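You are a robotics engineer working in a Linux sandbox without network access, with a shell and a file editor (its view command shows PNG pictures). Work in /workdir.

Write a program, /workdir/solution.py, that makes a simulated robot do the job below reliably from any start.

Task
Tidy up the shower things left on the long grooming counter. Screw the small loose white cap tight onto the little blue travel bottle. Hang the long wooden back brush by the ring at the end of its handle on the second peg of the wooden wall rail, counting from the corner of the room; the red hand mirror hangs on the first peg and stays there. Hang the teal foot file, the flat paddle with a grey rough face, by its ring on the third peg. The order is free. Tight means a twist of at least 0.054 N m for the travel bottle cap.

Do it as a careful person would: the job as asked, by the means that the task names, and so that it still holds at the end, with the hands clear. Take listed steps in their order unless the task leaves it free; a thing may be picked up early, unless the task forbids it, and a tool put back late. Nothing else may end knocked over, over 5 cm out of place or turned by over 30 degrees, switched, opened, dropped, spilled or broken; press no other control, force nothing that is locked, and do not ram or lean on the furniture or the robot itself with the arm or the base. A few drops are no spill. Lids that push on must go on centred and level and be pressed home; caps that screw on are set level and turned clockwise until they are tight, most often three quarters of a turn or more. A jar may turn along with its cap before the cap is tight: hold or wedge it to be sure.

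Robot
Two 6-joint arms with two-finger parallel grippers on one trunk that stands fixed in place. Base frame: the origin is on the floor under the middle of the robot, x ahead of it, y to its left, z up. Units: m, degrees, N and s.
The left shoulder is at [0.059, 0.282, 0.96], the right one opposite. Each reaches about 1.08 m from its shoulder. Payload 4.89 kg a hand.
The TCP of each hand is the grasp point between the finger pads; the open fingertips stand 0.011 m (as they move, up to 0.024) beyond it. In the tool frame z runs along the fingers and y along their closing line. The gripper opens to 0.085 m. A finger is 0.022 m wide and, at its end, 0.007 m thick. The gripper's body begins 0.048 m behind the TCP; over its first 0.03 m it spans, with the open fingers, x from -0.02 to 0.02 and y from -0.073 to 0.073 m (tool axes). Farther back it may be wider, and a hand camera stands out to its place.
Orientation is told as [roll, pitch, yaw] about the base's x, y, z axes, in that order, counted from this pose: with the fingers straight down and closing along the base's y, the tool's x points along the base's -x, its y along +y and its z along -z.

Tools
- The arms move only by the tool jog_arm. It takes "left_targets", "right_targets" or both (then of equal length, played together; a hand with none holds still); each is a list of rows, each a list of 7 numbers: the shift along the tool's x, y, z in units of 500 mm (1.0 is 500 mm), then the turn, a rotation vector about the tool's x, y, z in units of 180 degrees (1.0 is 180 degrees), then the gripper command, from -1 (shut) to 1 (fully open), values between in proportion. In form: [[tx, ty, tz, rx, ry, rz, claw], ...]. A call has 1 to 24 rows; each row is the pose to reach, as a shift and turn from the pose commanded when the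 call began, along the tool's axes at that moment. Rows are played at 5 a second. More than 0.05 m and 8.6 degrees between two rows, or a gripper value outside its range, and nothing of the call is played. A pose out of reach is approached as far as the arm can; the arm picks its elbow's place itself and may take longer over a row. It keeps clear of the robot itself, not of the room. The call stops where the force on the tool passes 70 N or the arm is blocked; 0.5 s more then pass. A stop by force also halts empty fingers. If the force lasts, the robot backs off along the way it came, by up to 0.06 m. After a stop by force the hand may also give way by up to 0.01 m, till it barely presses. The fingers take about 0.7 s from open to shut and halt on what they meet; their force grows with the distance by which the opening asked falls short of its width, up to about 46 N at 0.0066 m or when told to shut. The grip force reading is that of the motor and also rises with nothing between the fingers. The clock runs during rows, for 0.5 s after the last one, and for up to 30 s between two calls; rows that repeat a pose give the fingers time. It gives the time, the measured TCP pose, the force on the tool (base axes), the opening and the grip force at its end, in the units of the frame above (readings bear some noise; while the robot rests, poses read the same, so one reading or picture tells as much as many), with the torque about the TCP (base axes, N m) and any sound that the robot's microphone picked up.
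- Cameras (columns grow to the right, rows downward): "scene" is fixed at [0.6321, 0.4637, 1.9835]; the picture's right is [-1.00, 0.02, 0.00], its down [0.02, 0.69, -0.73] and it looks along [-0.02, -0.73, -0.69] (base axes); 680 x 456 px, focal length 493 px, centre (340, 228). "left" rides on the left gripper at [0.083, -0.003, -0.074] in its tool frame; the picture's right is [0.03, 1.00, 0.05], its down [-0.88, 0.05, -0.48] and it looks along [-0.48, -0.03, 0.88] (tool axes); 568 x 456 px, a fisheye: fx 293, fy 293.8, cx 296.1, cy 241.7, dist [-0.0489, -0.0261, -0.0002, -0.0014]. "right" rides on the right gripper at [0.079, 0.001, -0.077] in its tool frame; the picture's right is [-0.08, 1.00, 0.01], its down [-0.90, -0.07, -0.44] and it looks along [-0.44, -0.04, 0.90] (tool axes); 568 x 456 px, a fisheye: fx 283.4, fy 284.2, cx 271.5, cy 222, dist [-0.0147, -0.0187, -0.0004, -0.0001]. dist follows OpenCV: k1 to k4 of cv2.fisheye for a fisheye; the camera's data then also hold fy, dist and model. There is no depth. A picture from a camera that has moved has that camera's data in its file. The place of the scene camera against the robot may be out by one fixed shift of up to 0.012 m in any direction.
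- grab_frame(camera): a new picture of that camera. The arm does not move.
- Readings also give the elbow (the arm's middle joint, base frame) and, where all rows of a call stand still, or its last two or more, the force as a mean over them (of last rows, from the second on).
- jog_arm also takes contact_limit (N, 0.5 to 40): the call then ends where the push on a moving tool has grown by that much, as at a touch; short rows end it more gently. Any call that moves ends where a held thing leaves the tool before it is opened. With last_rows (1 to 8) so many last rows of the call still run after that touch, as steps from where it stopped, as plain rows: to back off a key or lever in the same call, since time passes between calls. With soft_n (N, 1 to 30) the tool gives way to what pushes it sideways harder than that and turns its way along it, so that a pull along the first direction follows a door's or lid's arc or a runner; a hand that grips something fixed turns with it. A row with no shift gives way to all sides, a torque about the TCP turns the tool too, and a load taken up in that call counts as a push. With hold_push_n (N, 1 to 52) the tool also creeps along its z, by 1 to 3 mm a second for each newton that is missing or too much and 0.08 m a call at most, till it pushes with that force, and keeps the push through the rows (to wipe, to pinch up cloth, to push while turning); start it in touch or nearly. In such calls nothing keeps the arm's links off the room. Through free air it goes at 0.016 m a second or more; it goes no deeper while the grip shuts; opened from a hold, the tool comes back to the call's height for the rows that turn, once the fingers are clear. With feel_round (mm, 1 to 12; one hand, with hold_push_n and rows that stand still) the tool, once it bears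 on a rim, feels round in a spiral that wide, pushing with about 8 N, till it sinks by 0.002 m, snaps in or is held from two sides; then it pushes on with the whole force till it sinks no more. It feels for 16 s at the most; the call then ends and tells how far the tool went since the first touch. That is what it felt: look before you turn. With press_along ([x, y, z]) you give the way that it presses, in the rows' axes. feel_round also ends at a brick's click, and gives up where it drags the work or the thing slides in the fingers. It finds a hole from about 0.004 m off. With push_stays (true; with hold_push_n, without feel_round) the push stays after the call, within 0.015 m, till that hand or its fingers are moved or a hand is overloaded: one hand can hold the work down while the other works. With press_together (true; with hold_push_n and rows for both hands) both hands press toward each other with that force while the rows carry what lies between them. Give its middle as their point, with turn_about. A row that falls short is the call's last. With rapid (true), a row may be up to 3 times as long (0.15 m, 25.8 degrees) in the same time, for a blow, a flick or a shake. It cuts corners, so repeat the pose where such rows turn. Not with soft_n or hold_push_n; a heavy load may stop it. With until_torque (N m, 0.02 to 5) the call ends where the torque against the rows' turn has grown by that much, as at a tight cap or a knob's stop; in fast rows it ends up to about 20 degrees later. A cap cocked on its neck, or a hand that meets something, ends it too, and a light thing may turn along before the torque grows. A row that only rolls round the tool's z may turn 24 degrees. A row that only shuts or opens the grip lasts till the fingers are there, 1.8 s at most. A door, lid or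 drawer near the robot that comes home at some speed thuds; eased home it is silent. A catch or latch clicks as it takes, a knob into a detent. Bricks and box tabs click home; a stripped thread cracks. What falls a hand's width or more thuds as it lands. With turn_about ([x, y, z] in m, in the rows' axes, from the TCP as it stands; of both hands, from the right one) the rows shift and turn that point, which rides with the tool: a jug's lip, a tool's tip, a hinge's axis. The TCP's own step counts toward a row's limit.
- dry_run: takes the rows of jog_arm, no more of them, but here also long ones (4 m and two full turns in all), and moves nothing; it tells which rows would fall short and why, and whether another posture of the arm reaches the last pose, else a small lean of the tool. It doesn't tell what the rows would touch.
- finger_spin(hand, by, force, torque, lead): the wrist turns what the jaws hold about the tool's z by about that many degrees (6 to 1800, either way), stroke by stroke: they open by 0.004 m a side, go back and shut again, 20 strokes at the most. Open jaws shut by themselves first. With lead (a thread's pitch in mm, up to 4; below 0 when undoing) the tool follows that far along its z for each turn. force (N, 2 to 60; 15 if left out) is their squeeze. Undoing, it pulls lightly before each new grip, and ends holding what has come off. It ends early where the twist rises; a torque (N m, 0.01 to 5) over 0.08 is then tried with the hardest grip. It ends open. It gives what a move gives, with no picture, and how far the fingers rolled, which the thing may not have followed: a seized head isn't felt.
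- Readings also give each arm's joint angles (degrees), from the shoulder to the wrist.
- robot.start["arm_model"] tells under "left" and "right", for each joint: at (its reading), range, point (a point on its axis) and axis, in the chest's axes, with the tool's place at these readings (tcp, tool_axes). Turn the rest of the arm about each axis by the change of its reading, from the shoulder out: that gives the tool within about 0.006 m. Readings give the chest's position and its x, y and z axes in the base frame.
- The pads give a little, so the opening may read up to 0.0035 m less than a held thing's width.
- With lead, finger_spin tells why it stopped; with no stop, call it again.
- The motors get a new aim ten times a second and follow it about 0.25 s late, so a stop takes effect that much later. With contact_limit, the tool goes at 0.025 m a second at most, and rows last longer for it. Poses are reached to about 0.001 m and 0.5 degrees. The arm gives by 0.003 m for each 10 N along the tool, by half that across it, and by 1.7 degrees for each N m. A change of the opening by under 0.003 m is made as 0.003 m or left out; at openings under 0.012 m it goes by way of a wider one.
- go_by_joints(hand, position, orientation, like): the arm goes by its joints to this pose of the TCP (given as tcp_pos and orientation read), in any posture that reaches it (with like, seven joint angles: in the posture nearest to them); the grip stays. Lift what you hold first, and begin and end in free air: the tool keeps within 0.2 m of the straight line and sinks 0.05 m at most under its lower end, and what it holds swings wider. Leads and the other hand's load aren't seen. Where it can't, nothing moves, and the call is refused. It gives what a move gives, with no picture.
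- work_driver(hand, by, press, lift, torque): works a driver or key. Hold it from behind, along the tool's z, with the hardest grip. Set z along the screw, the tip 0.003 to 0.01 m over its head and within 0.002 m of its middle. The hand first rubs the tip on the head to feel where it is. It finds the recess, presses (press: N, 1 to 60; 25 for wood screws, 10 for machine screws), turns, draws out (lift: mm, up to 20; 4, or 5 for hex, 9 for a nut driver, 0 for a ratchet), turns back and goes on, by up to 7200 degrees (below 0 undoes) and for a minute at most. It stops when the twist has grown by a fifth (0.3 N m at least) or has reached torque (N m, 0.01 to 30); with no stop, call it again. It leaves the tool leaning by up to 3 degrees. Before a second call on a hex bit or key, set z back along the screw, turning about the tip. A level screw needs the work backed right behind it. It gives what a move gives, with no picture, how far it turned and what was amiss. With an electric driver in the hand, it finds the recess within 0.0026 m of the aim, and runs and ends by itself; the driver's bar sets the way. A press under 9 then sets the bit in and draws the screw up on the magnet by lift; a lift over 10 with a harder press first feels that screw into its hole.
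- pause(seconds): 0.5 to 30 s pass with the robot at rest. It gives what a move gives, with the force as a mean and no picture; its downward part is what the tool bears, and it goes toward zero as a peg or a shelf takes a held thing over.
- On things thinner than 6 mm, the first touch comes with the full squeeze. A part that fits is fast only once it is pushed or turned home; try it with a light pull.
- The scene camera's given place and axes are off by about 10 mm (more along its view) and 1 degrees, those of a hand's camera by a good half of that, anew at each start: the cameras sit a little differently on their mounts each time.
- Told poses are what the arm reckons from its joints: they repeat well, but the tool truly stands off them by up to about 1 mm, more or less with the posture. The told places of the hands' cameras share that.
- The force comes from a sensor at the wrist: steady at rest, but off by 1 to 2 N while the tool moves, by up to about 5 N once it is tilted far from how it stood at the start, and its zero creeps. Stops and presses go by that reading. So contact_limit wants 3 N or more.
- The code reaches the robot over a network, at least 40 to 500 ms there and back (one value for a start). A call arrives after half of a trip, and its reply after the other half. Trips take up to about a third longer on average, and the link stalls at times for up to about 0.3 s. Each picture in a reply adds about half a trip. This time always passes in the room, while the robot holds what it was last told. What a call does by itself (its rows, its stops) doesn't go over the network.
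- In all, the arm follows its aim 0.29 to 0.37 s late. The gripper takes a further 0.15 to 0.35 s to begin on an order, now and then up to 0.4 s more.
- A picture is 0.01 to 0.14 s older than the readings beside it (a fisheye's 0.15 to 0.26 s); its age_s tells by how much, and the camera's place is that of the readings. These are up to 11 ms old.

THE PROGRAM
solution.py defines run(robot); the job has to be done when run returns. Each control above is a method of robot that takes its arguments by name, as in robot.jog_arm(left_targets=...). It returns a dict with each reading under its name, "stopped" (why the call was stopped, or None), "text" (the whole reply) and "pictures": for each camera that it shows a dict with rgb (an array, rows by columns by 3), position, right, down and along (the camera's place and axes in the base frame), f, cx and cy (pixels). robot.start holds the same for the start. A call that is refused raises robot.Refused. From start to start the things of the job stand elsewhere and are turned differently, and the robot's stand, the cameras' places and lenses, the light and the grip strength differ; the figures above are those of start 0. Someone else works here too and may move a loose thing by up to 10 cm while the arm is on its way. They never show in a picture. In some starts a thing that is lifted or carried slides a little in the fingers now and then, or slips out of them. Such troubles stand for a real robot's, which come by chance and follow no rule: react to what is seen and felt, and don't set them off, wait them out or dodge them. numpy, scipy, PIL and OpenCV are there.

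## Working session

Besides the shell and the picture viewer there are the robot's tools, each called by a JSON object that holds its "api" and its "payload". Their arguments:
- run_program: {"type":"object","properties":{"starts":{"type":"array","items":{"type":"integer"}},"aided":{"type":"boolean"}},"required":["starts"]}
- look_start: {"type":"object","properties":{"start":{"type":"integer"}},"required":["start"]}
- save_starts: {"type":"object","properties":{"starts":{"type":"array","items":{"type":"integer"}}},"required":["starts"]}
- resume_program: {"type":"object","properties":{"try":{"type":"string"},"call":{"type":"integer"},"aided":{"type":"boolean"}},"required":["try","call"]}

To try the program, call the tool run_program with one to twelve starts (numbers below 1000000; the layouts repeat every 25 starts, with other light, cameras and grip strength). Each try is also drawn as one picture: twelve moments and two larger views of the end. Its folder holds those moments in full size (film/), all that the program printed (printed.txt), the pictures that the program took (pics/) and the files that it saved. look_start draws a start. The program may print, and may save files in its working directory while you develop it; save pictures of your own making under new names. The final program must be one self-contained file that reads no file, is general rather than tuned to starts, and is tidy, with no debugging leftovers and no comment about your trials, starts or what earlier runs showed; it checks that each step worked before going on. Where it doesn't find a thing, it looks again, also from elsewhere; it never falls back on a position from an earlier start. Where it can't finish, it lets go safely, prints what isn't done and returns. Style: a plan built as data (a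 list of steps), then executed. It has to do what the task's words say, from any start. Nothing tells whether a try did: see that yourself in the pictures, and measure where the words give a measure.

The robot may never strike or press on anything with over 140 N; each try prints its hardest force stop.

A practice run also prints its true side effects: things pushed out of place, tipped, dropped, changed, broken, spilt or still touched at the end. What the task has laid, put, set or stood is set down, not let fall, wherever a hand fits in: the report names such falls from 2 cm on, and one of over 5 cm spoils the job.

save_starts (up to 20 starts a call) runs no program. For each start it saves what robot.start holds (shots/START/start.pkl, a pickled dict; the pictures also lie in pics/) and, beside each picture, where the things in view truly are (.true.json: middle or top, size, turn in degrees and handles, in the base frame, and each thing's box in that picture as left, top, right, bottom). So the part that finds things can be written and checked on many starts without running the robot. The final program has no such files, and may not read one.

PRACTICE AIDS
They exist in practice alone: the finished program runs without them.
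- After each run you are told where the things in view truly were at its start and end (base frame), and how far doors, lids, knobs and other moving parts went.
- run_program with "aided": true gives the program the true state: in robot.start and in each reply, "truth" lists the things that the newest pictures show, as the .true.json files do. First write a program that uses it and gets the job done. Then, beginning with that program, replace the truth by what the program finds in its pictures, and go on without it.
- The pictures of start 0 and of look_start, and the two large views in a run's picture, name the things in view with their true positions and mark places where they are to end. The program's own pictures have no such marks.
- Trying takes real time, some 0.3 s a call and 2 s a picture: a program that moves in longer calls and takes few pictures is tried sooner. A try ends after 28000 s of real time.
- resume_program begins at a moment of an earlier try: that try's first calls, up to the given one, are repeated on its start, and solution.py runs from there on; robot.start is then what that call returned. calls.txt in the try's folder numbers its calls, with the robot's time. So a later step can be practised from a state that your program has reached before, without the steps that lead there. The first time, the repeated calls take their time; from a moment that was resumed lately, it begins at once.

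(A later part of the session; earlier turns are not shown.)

View /workdir/pics/z.png

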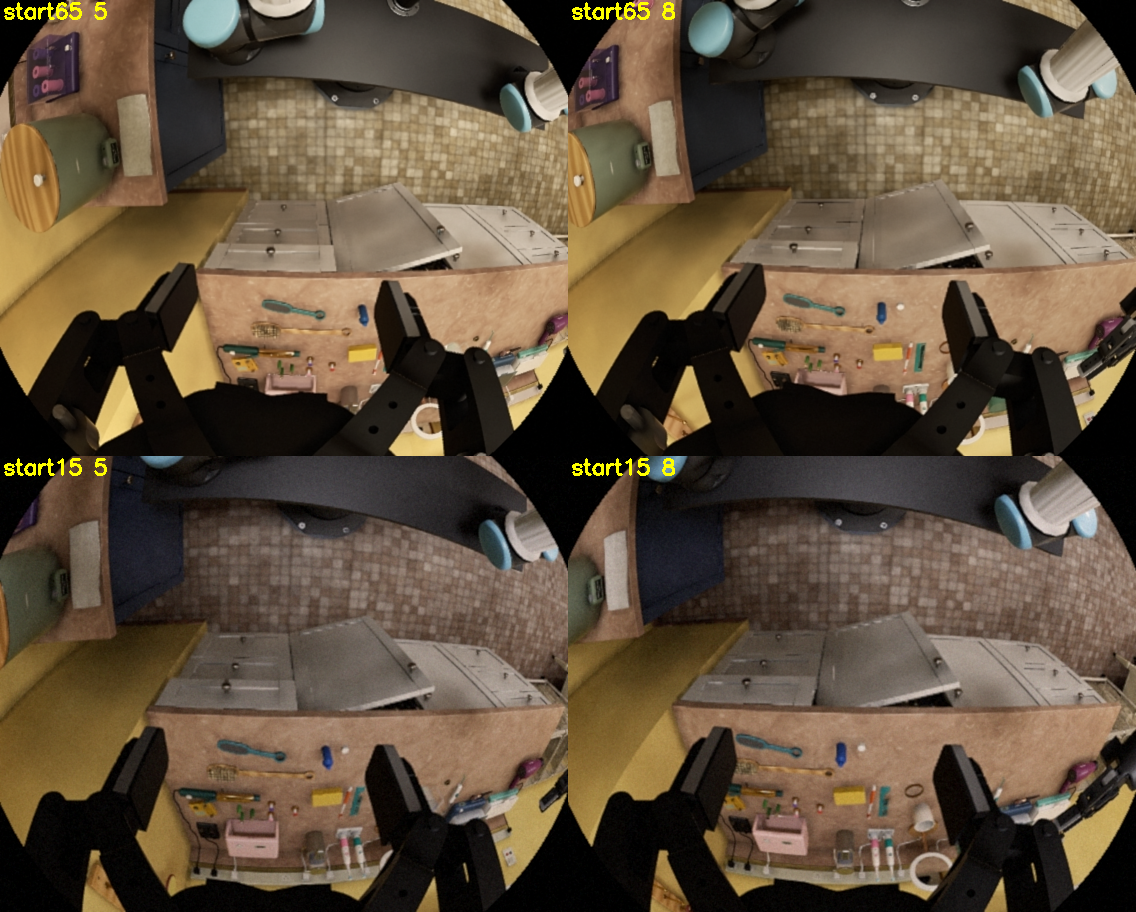

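```bash
cd /workdir/dev; ls; wc -l p*.py sol.py
```

```text
bak
base.py
cal.pkl
calib0.py
dd.py
ds.py
e1.py
e10.py
e11.py
e12.py
e13.py
e14.py
e2.py
e3.py
e4.py
e5.py
e6.py
e7.py
e8.py
e9.py
e_a.py
e_b.py
e_c.py
e_d.py
e_e.py
e_f.py
e_g.py
e_h.py
e_i.py
e_j.py
e_k.py
e_l.py
e_m.py
e_n.py
e_o.py
e_p.py
e_q.py
e_r.py
ed.py
explib.py
fake.py
fallen.pkl
fallen.py
inj.sh
mk.sh
mont.py
p0_head.py
p1_geometry.py
p2_view.py
p3_room.py
p4_shapes.py
p5_arm.py
p6_job.py
p7_plan.py
pegs.pkl
res.py
rooms.pkl
show.py
small.pkl
sol.py
t1.py
t10.py
t11.py
t12.py
t13.py
t14.py
t15.py
t16.py
t17.py
t18.py
t19.py
t2.py
t20.py
t21.py
t22.py
t23.py
t24.py
t25.py
t26.py
t27.py
t28.py
t29.py
t3.py
t30.py
t31.py
t32.py
t33.py
t34.py
t35.py
t36.py
t37.py
t38.py
t39.py
t4.py
t40.py
t41.py
t42.py
t43.py
t44.py
t45.py
t46.py
t47.py
t48.py
t49.py
t5.py
t50.py
t51.py
t52.py
t53.py
t54.py
t55.py
t56.py
t57.py
t58.py
t59.py
t6.py
t60.py
t61.py
t62.py
t63.py
t64.py
t65.py
t7.py
t70.py
t71.py
t72.py
t73.py
t74.py
t75.py
t76.py
t77.py
t78.py
t8.py
t9.py
tr.py
v32.py
vp.py
wrap.py
x1.py
x2.py
x3.py
x4.py
x7.npy
    27 p0_head.py
   114 p1_geometry.py
    89 p2_view.py
   105 p3_room.py
   446 p4_shapes.py
   123 p5_arm.py
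   816 p6_job.py
    45 p7_plan.py
  1779 sol.py
  3544 total
```

```bash
cd /workdir/dev; cat p3_room.py
```

```text
def counter_height(first, second):
    """The level at which most of two pictures from above agree."""
    rows, columns = first.open.shape
    pixels = np.dstack(np.meshgrid(np.arange(0, columns, 2.0), np.arange(0, rows, 2.0)))
    rays = first.rays(pixels)
    steep = rays[..., 2] < -0.55

    def grain(tones):
        return tones[..., LIGHT] - smooth(tones[..., LIGHT], 1.5)

    tones, seen = first.read(pixels)
    ours = grain(tones)
    heights = np.arange(0.70, 1.02, 0.005)
    likeness = []
    for height in heights:
        tones, also = second.sample(first.eye + rays * (height - first.eye[2]) / np.minimum(rays[..., 2:], -0.1))
        theirs = grain(tones)
        spread = np.sqrt(smooth(ours ** 2, 3) * smooth(theirs ** 2, 3)) + 1e-6
        likeness.append(smooth(ours * theirs, 3) / spread * (seen & also & steep))
    votes = np.argmax(likeness, axis=0)[np.max(likeness, axis=0) > 0.6]
    return heights[1 + np.argmax(ndimage.gaussian_filter1d(np.bincount(votes, minlength=len(heights))[1:-1] * 1.0, 1))]


def find_room(views, height, yaws):
    """The room frame, from the corner where the counter meets the yellow wall and the white cabinet front."""
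    cell, best = 0.005, (0.0, None)
    below = np.array([*views[0].eye[:2], height])
    for yaw in yaws:
        points = lattice(pose(below, turn(UP, yaw)), (-0.2, 1.1), (-0.9, 0.8), cell)
        front, wall = 0, 0
        for view in views:
            tones, seen = view.sample(points)
            tones = smooth(tones, 1)
            warm = tones[..., RED] - 0.5 * tones[..., BLUE]
            pink = tones[..., RED] + tones[..., BLUE]
            front += np.clip(np.roll(warm, -1, 1) - np.roll(warm, 2, 1), -0.1, 0.1) * seen
            wall += np.clip(np.roll(pink, -2, 0) - np.roll(pink, 2, 0), -0.2, 0.2) * seen
        front = ndimage.uniform_filter1d(front, 121, axis=0, origin=-60, mode="constant")
        wall = ndimage.uniform_filter1d(wall, 61, axis=1, origin=-30, mode="constant")
        score = np.maximum(front, 0) * np.maximum(wall, 0) / (0.02 * len(views) ** 2)
        if score.max() > best[0]:
            best = score.max(), pose(points[peak_of(score)], turn(UP, yaw))
    if best[0] < 0.12:
        raise Setback("the counter's corner is not to be seen")
    return best[1] @ pose(X * 0.025)


class Calibration:
    """How the hand camera sits on its bracket, found from marks on the counter that several pictures share."""

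    def __init__(self, room):
        self.room, self.height, self.doubt = room, room[2, 3], 0.03
        self.mount = np.zeros(6)
        self.views, self.marks, self.pairs = [], [], []

    def add(self, view):
        points = lattice(self.room, (0.02, 0.42), (0.1, 0.9), 0.001)
        tones, seen = view.sample(points)
        light = tones[..., LIGHT] - smooth(tones[..., LIGHT], 20)
        keys, prints = cv2.SIFT_create(2500, contrastThreshold=0.012).detectAndCompute(
            np.clip(140 + 200 * light, 0, 255).astype(np.uint8), seen.astype(np.uint8))
        if len(keys) < 20:
            return
        spots = points[0, 0] + (np.array([key.pt for key in keys]) - 0.25) * 0.001 @ self.room[:3, :2].T
        for other, (their_pixels, their_spots, their_prints) in zip(self.views, self.marks):
            same = [(a.queryIdx, a.trainIdx) for a, b in cv2.BFMatcher().knnMatch(prints, their_prints, k=2)
                    if a.distance < 0.75 * b.distance
                    and np.linalg.norm(spots[a.queryIdx] - their_spots[a.trainIdx]) < 0.06]
            if len(same) > 10:
                ours, theirs = np.transpose(same)
                self.pairs.append((view, view.project(spots[ours]), other, their_pixels[theirs]))
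        self.views.append(view)
        self.marks.append((view.project(spots), spots, prints))

    def _misses(self, guess):
        for view in self.views:
            view.remount(guess)
        return np.concatenate([other.project(view.at_height(ours, guess[6])) - theirs
                               for view, ours, other, theirs in self.pairs])

    def solve(self):
        if len(self.pairs) < 3:
            raise Setback("the pictures of the counter share too few marks")
        guess = np.append(self.mount, self.height)
        expected, doubt = np.append(np.zeros(6), self.height), np.append(np.full(6, 0.015), self.doubt)
        for scale in (10, 3, 1, 0.5):
            guess = least_squares(lambda g: np.append(tempered(self._misses(g) / scale), (g - expected) / doubt),
                                  guess, x_scale=0.01, ftol=1e-5).x
        if np.median(np.abs(self._misses(guess))) > 1.5:
            raise Setback("the pictures of the counter do not agree")
        self.mount, self.height = guess[:6], guess[6]


def bare_spots(views, room):
    """Points on the counter's front part, each with its distance from the edge and from all that lies there."""
    cell = 0.004
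    points = lattice(room, (0.0, 0.46), (0.01, 0.9), cell)
    odd, count = 0, 0
    for view in views:
        tones, seen = view.sample(points)
        tones[~seen] = np.median(tones[seen], axis=0)
        usual = cv2.resize(ndimage.median_filter(tones[::4, ::4], (11, 11, 1)), seen.shape[::-1])
        odd += seen & (np.linalg.norm(smooth(tones - usual, 1) * (0.25, 1, 1), axis=2) > 0.08)
        count += seen
    return points, ndimage.distance_transform_edt(np.pad(2 * odd < count, 1))[1:-1, 1:-1] * cell
```

```bash
cd /workdir/dev; cat p0_head.py p1_geometry.py p2_view.py p5_arm.py p7_plan.py
```

```text
"""Caps the travel bottle and hangs the back brush and the foot file on the wall rail.

The right hand does the looking and the carrying; the left hand holds the bottle for the last twist.
Lengths are in metres, angles in degrees. The room frame has its origin on the counter where the front
edge meets the rail's wall, with x into the counter, y out of that wall and z up.
"""
import copy
import itertools
from dataclasses import dataclass, replace

import cv2
import numpy as np
from scipy import ndimage
from scipy.optimize import least_squares
from scipy.spatial.transform import Rotation

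X, Y, UP = np.eye(3)
FINGERS_DOWN = np.diag([-1.0, 1.0, -1.0])
EYE = np.array([0.08, 0.0, -0.077])
FINGERTIPS = 0.023
MIRROR = np.diag([1.0, -1.0, 1.0])
LIGHT, RED, BLUE = range(3)
COUNTER = (-0.03, 0.6), (0.02, 1.05)


class Setback(Exception):
    """A step did not come out as it should."""
def unit(v):
    v = np.asarray(v, float)
    return v / np.linalg.norm(v, axis=-1, keepdims=True)


def turn(axis, degrees):
    return Rotation.from_rotvec(unit(axis) * np.radians(degrees)).as_matrix()


def heading(degrees):
    return np.array([np.cos(np.radians(degrees)), np.sin(np.radians(degrees)), 0.0])


def bearing(direction):
    return np.degrees(np.arctan2(direction[1], direction[0]))


def frame(origin, z, x):
    """A pose with the given z axis and an x axis as near to x as can be."""
    z = unit(z)
    y = unit(np.cross(z, x))
    return pose(origin, np.column_stack([np.cross(y, z), y, z]))


def pose(origin=(0, 0, 0), axes=np.eye(3)):
    result = np.eye(4)
    result[:3, :3], result[:3, 3] = axes, origin
    return result


def shifted(start, by):
    return pose(start[:3, 3] + by, start[:3, :3])


def yawed(start, degrees):
    return pose(start[:3, 3], turn(UP, degrees) @ start[:3, :3])


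def carry(transform, points):
    return np.asarray(points) @ transform[:3, :3].T + transform[:3, 3]


def gap(a, b):
    """Distance in metres and angle in degrees between two poses."""
    cosine = (np.trace(a[:3, :3].T @ b[:3, :3]) - 1) / 2
    return np.linalg.norm(a[:3, 3] - b[:3, 3]), np.degrees(np.arccos(np.clip(cosine, -1, 1)))


def line(a, b, step=0.04, angle=7.5):
    """Poses along the straight way from a to b, without a."""
    distance, degrees = gap(a, b)
    count = max(1, int(np.ceil(max(distance / step, degrees / angle))))
    spin = Rotation.from_matrix(a[:3, :3].T @ b[:3, :3]).as_rotvec()
    return [pose(a[:3, 3] + (b[:3, 3] - a[:3, 3]) * k / count,
                 a[:3, :3] @ Rotation.from_rotvec(spin * k / count).as_matrix())
            for k in range(1, count + 1)]


class Chain:
    """Closed-form kinematics of one arm; the left arm is the right one's mirror image."""

    def __init__(self, start, side):
        model = start["arm_model"][side]
        self.flip = np.eye(3) if side == "right" else MIRROR
        point = np.array(model["point"]) @ self.flip
        across, wrist = np.array(model["axis"][1]) @ self.flip, np.array(model["axis"][5]) @ self.flip
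        self.root = point[0] + np.array(start["chest position"]) @ self.flip
        self.upper = np.linalg.norm(np.cross(point[3] - point[1], across))
        self.fore = np.linalg.norm(np.cross(point[4] - point[3], across))
        self.offset = abs((point[5] - point[0]) @ across)
        self.link = abs((point[6] - point[5]) @ wrist)
        self.hand = np.linalg.norm(np.cross(np.array(model["tcp"]) @ self.flip - point[5], wrist))
        self.limits = np.delete(np.array(model["range"]), 2, axis=0)

    def bones(self, joints):
        a = np.radians(joints)
        out = np.array([np.cos(a[0]), np.sin(a[0]), 0])
        across = np.array([-out[1], out[0], 0])
        elbow = self.root + self.upper * (out * np.sin(a[1]) + UP * np.cos(a[1]))
        wrist = elbow + self.fore * (out * np.sin(a[1] + a[2]) + UP * np.cos(a[1] + a[2]))
        dip = a[1] + a[2] - a[3]
        link = out * np.cos(dip) - UP * np.sin(dip)
        z = -(out * np.sin(dip) + UP * np.cos(dip)) * np.sin(a[4]) + across * np.cos(a[4])
        x = -link * np.cos(a[5]) - np.cross(z, link) * np.sin(a[5])
        centre = wrist + self.offset * across + self.link * link
        return [v @ self.flip for v in (self.root, elbow, wrist, centre, across, z, x)]

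    def forward(self, joints):
        *_, centre, _, z, x = self.bones(joints)
        return frame(centre + self.hand * z, z, x)

    def inverse(self, tool, wrist_sign=1):
        x, z, tcp = tool[:3, 0] @ self.flip, tool[:3, 2] @ self.flip, tool[:3, 3] @ self.flip
        centre = tcp - self.hand * z - self.root
        radius = np.hypot(centre[0], centre[1])
        if radius < self.offset + 0.02:
            return None
        swing = np.arctan2(centre[1], centre[0]) - np.arcsin(self.offset / radius)
        out = np.array([np.cos(swing), np.sin(swing), 0])
        across = np.array([-out[1], out[0], 0])
        bend = wrist_sign * np.arccos(np.clip(z @ across, -1, 1))
        dip = np.arctan2(-wrist_sign * (z @ out), -wrist_sign * z[2])
        link = out * np.cos(dip) - UP * np.sin(dip)
        roll = np.arctan2(-x @ np.cross(z, link), -x @ link)
        wrist = centre - self.link * link
        ahead, height = wrist @ out, wrist[2]
        cosine = (ahead ** 2 + height ** 2 - self.upper ** 2 - self.fore ** 2) / (2 * self.upper * self.fore)
        if abs(cosine) > 1:
            return None
        elbow = np.arccos(cosine)
        lift = np.arctan2(ahead, height) - np.arctan2(self.fore * np.sin(elbow), self.upper + self.fore * cosine)
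        joints = np.degrees([swing, lift, elbow, lift + elbow - dip, bend, roll])
        joints[3] = (joints[3] - self.limits[3, 0]) % 360 + self.limits[3, 0]
        return joints if np.all((joints >= self.limits[:, 0]) & (joints <= self.limits[:, 1])) else None
def tones_of(rgb):
    """Colours as logarithmic light, redness and blueness."""
    red, green, blue = np.moveaxis(np.log(np.maximum(rgb, 0) + 12), -1, 0)
    return np.stack([(red + green + blue) / 3, red - green, blue - green], axis=-1)


class View:
    """One picture with the geometry of its camera."""

    def __init__(self, picture, mount, tool):
        self.rgb, self.tool = np.ascontiguousarray(picture["rgb"], dtype=np.float32), tool
        self.told = frame(picture["position"], picture["along"], picture["right"])
        self.focal = np.array([picture["f"], picture.get("fy", picture["f"])], float)
        self.centre = np.array([picture["cx"], picture["cy"]], float)
        self.dist = picture["dist"] if picture.get("model") == "fisheye" else None
        self.remount(mount)
        self.open = self._open_pixels(self.project(carry(tool, (0.017, 0, FINGERTIPS)))[1])

    def _open_pixels(self, fingers_from):
        """Where neither the black gripper nor the lens's rim is in the way."""
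        peak = cv2.blur(self.rgb.max(axis=2), (3, 3))
        dark = ndimage.binary_opening(peak < 0.3 * np.percentile(peak, 70), iterations=3)
        rows, columns = np.indices(dark.shape)
        near_rim = np.hypot(columns - self.centre[0], rows - self.centre[1]) > 0.8 * self.focal[0]
        dark &= (rows > fingers_from) | near_rim
        labels, _ = ndimage.label(dark)
        outer = np.concatenate([labels[-1], labels[0, :5], labels[0, -5:]])
        hidden = ndimage.binary_dilation(dark & np.isin(labels, outer), iterations=12)
        return ~ndimage.binary_erosion(hidden, iterations=5, border_value=1)

    def remount(self, mount):
        """Corrects the told camera pose by a shift and a rotation vector in its own axes."""
        self.eye = carry(self.told, mount[:3])
        self.axes = self.told[:3, :3] @ Rotation.from_rotvec(mount[3:6]).as_matrix()

    def _stretch(self, angle):
        return 1 + sum(k * angle ** (2 * n + 2) for n, k in enumerate(self.dist))

    def project(self, points):
        local = (np.asarray(points, float) - self.eye) @ self.axes
        if self.dist is None:
            return local[..., :2] / np.maximum(local[..., 2:], 1e-6) * self.focal + self.centre
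        radius = np.maximum(np.linalg.norm(local[..., :2], axis=-1, keepdims=True), 1e-9)
        angle = np.arctan2(radius, local[..., 2:])
        return local[..., :2] / radius * angle * self._stretch(np.minimum(angle, 1.2)) * self.focal + self.centre

    def rays(self, pixels):
        flat = (np.asarray(pixels, float) - self.centre) / self.focal
        if self.dist is not None:
            angle = radius = np.maximum(np.linalg.norm(flat, axis=-1, keepdims=True), 1e-9)
            for _ in range(10):
                angle = np.minimum(radius / self._stretch(np.minimum(angle, 1.2)), 1.5)
            flat = flat / radius * np.tan(angle)
        return unit(np.concatenate([flat, np.ones_like(flat[..., :1])], axis=-1) @ self.axes.T)

    def at_height(self, pixels, height):
        rays = self.rays(pixels)
        return self.eye + rays * (height - self.eye[2]) / np.minimum(rays[..., 2:], -1e-3)

    def read(self, pixels):
        """The colours at a grid of pixels, and whether each one lies in the open."""
        grid = np.asarray(pixels, np.float32)
        rgb = cv2.remap(self.rgb, grid, None, cv2.INTER_CUBIC, borderMode=cv2.BORDER_REPLICATE)
        return rgb, cv2.remap(self.open.astype(np.uint8), grid, None, cv2.INTER_NEAREST) > 0

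    def sample(self, points):
        """The tones at a grid of points, and whether each one lies in the open."""
        rgb, seen = self.read(self.project(points))
        return tones_of(rgb), seen


def lattice(plane, xs, ys, cell):
    """Points on the x-y plane of a pose; columns run along its x and rows along its y."""
    x, y = np.meshgrid(np.arange(*xs, cell), np.arange(*ys, cell))
    return carry(plane, np.dstack([x, y, np.zeros_like(x)]))


def smooth(image, sigma):
    return cv2.GaussianBlur(np.asarray(image, np.float32), (0, 0), sigma)


def peak_of(score):
    return np.unravel_index(np.argmax(score), score.shape)


def tempered(misses):
    """Misses, one to a row, shrunk so that the large ones count for little in a least-squares fit."""
    squares = np.sum(misses ** 2, axis=-1, keepdims=True) + 1e-12
    return (misses * np.sqrt(np.log1p(squares) / squares)).ravel()
KEEP_OUT = {
    "counter and what lies on it": [(-0.04, 0.0, -1.0), (1.0, 3.0, 0.085)],
    "wall": [(-0.06, -0.3, -1.0), (1.0, 0.0, 2.0)],
    "rail": [(0.05, 0.0, 0.42), (0.52, 0.09, 0.53)],
    "mirror": [(0.37, 0.0, 0.25), (0.52, 0.075, 0.42)],
    BRUSH.name: [(0.27, 0.0, 0.14), (0.38, 0.085, 0.42)],
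    FILE.name: [(0.18, 0.0, 0.27), (0.27, 0.07, 0.42)],
    "appliances and wall cabinets": [(0.44, 0.0, 0.0), (1.0, 3.0, 2.0)],
    "jugs and tall bottles": [(0.17, 0.82, 0.0), (1.0, 3.0, 0.22)],
}


class Arm:
    """One arm with its readings and its ways of moving."""

    def __init__(self, robot, readings, side):
        self.robot, self.readings, self.side = robot, readings, side
        self.chain = Chain(robot.start, side)
        self.shoulder = self.chain.root @ self.chain.flip
        self.opening = self.read("width")

    def read(self, name):
        return self.readings[f"{self.side}_{name}"]

    @property
    def tool(self):
        axes = Rotation.from_euler("xyz", self.read("orientation"), degrees=True).as_matrix()
        return pose(self.read("tcp_pos"), axes @ FINGERS_DOWN)

    @property
    def joints(self):
        return np.delete(self.read("joint angles"), 2)

    def posture(self, tool):
        return self.chain.inverse(tool, np.sign(self.joints[4]))

    def reaches(self, *tools):
        """Whether the poses leave the elbow bent, the hand clear of the forearm and the roll short of its stops."""
        postures = [self.posture(tool) for tool in tools]
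        return all(joints is not None and joints[2] > 14 and abs(joints[4]) < 151 and abs(joints[5]) < 171
                   and np.abs(joints - postures[0]).max() < 90 for joints in postures)

    def within_reach(self, tool):
        """The pose, drawn toward the shoulder and turned about the vertical as far as is needed to reach it."""
        inward = heading(bearing(self.shoulder - tool[:3, 3]))
        for back, yaw in sorted(itertools.product(range(40), range(-8, 9)), key=lambda change: np.hypot(*change)):
            near = yawed(shifted(tool, inward * 0.005 * back), 3 * yaw)
            if self.reaches(near):
                return near
        raise Setback(f"a place is out of the {self.side} hand's reach")

    def play(self, poses, **options):
        """Goes through the poses; tells whether a limit on contact or torque ended the move."""
        goal = poses[-1]
        poses = [between for leg in zip([self.tool, *poses], poses) for between in line(*leg, 0.045, 8.2)]
        while poses:
            start = self.tool
            steps = np.linalg.inv(start) @ list(itertools.takewhile(lambda p: gap(start, p)[1] < 150, poses[:24]))
            rows = [[*step[:3, 3] / 0.5, *Rotation.from_matrix(step[:3, :3]).as_rotvec() / np.pi,
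                     min(self.opening / 0.0425 - 1, 1)] for step in steps]
            self.readings.update(self.robot.jog_arm(**{f"{self.side}_targets": np.array(rows).tolist()}, **options))
            stopped = self.readings["stopped"]
            if stopped and ("asked" in stopped or "feel_round" in options):
                return True
            if stopped or "out of reach" in self.readings["text"]:
                raise Setback(stopped or f"the {self.side} hand fell short of {goal[:3, 3].round(2)}")
            poses = poses[len(steps):]
        return False

    def move(self, goal, step=0.04, angle=7.5, **options):
        return self.play(line(self.tool, goal, step, angle), **options)

    def grip(self, opening):
        self.opening = opening
        self.play([self.tool])

    def postures_to(self, joints, count):
        start = self.posture(self.tool)
        return np.linspace(self.joints if start is None else start, joints, count)

    def swing(self, joints, step=0.04, angle=7.5):
        """Turns all joints evenly to the given angles."""
        fine = [self.chain.forward(between) for between in self.postures_to(joints, 300)]
        poses = fine[:1]
        for now, after in zip(fine, fine[1:]):
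            if np.any(np.greater(gap(poses[-1], after), (step, angle))):
                poses.append(now)
        self.play(poses[1:] + fine[-1:])

    def change_posture(self, joints):
        tool = self.chain.forward(joints)
        angles = Rotation.from_matrix(tool[:3, :3] @ FINGERS_DOWN).as_euler("xyz", degrees=True)
        self.readings.update(self.robot.go_by_joints(hand=self.side, like=np.insert(joints, 2, 0).tolist(),
                                                     position=tool[:3, 3].tolist(), orientation=angles.tolist()))
        if np.abs(self.joints - joints).max() > 10:
            raise Setback(f"the {self.side} arm did not take its posture")

    def clearances(self, joints, room, load=()):
        """The room between each box to keep out of and each part of the arm, or point of a load in the tool's axes."""
        _, elbow, wrist, centre, across, z, x = self.chain.bones(joints)
        tcp = centre + self.chain.hand * z
        balls = [(elbow, 0.07), (elbow + 0.138 * across, 0.07), ((elbow + wrist) / 2, 0.045), (wrist, 0.06),
                 (wrist + self.chain.offset * across, 0.06), (centre, 0.06), (tcp - 0.09 * z, 0.06),
                 (tcp - 0.1 * z + 0.07 * x, 0.035), (tcp, 0.02)]
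        balls += [(carry(frame(tcp, z, x), point), 0.03) for point in load]
        points = carry(np.linalg.inv(room), [point for point, _ in balls])[:, None]
        low, high = np.swapaxes(list(KEEP_OUT.values()), 0, 1)
        beyond = np.maximum(low - points, points - high)
        distance = np.linalg.norm(np.maximum(beyond, 0), axis=2) + np.minimum(beyond.max(axis=2), 0)
        return distance - [[radius] for _, radius in balls]

    def has_room(self, tool, room, absent=()):
        """Whether the arm reaches the pose and keeps out of the boxes there; the hand may go down to the counter."""
        if not self.reaches(tool):
            return False
        rooms = self.clearances(self.posture(tool), room)[:, [name not in absent for name in KEEP_OUT]]
        return rooms[:6, 0].min() > -0.02 and rooms[:, 1:].min() > 0.005

    def way_is_clear(self, goal, room, load):
        """Whether a swing to the pose keeps out of the boxes, or at least goes no deeper than its ends lie."""
        rooms = np.array([self.clearances(joints, room, load)
                          for joints in self.postures_to(self.posture(goal), 25)])
        return np.all(rooms > np.minimum(np.minimum(rooms[0], rooms[-1]), 0) - 0.012)
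@dataclass(frozen=True)
class Step:
    name: str
    action: object
    arguments: tuple = ()
    needs: str = None
    tries: int = 24


PLAN = [
    Step("park the left arm", Job.park_left),
    Step("find the counter", Job.find_counter),
    Step("calibrate the camera", Job.calibrate, needs="find the counter"),
    Step("feel the counter's height", Job.touch_counter, needs="calibrate the camera"),
    Step("picture the counter", Job.picture_counter, needs="calibrate the camera"),
    Step("find the pegs", Job.find_pegs, needs="calibrate the camera"),
    Step("hang the back brush", Job.hang, (BRUSH, 2), needs="find the pegs"),
    Step("hang the foot file", Job.hang, (FILE, 3), needs="find the pegs"),
    Step("screw the cap on", Job.close_bottle, needs="calibrate the camera"),
    Step("put the bottle back", Job.put_bottle_back, needs="calibrate the camera"),
    Step("see that the back brush still hangs", Job.hang, (BRUSH, 2), needs="hang the back brush"),
    Step("see that the foot file still hangs", Job.hang, (FILE, 3), needs="hang the foot file"),
]


def attempt(job, name, action, *arguments):
    try:
        action(job, *arguments)
    except (Setback, job.robot.Refused, ValueError, IndexError, cv2.error) as trouble:
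        print(f"{name}: {trouble}")
        return False
    return True


def run(robot):
    job, done, ready = Job(robot), [None], True
    for step in PLAN:
        for retry in range(step.tries if step.needs in done else 0):
            job.retry = retry
            if ready and attempt(job, step.name, step.action, *step.arguments):
                done.append(step.name)
                break
            ready = job.room is None or attempt(job, "recover", Job.recover) or job.load is None
    undone = [step.name for step in PLAN if step.name not in done]
    print("Not done: " + ", ".join(undone) if undone else "All done.")
```

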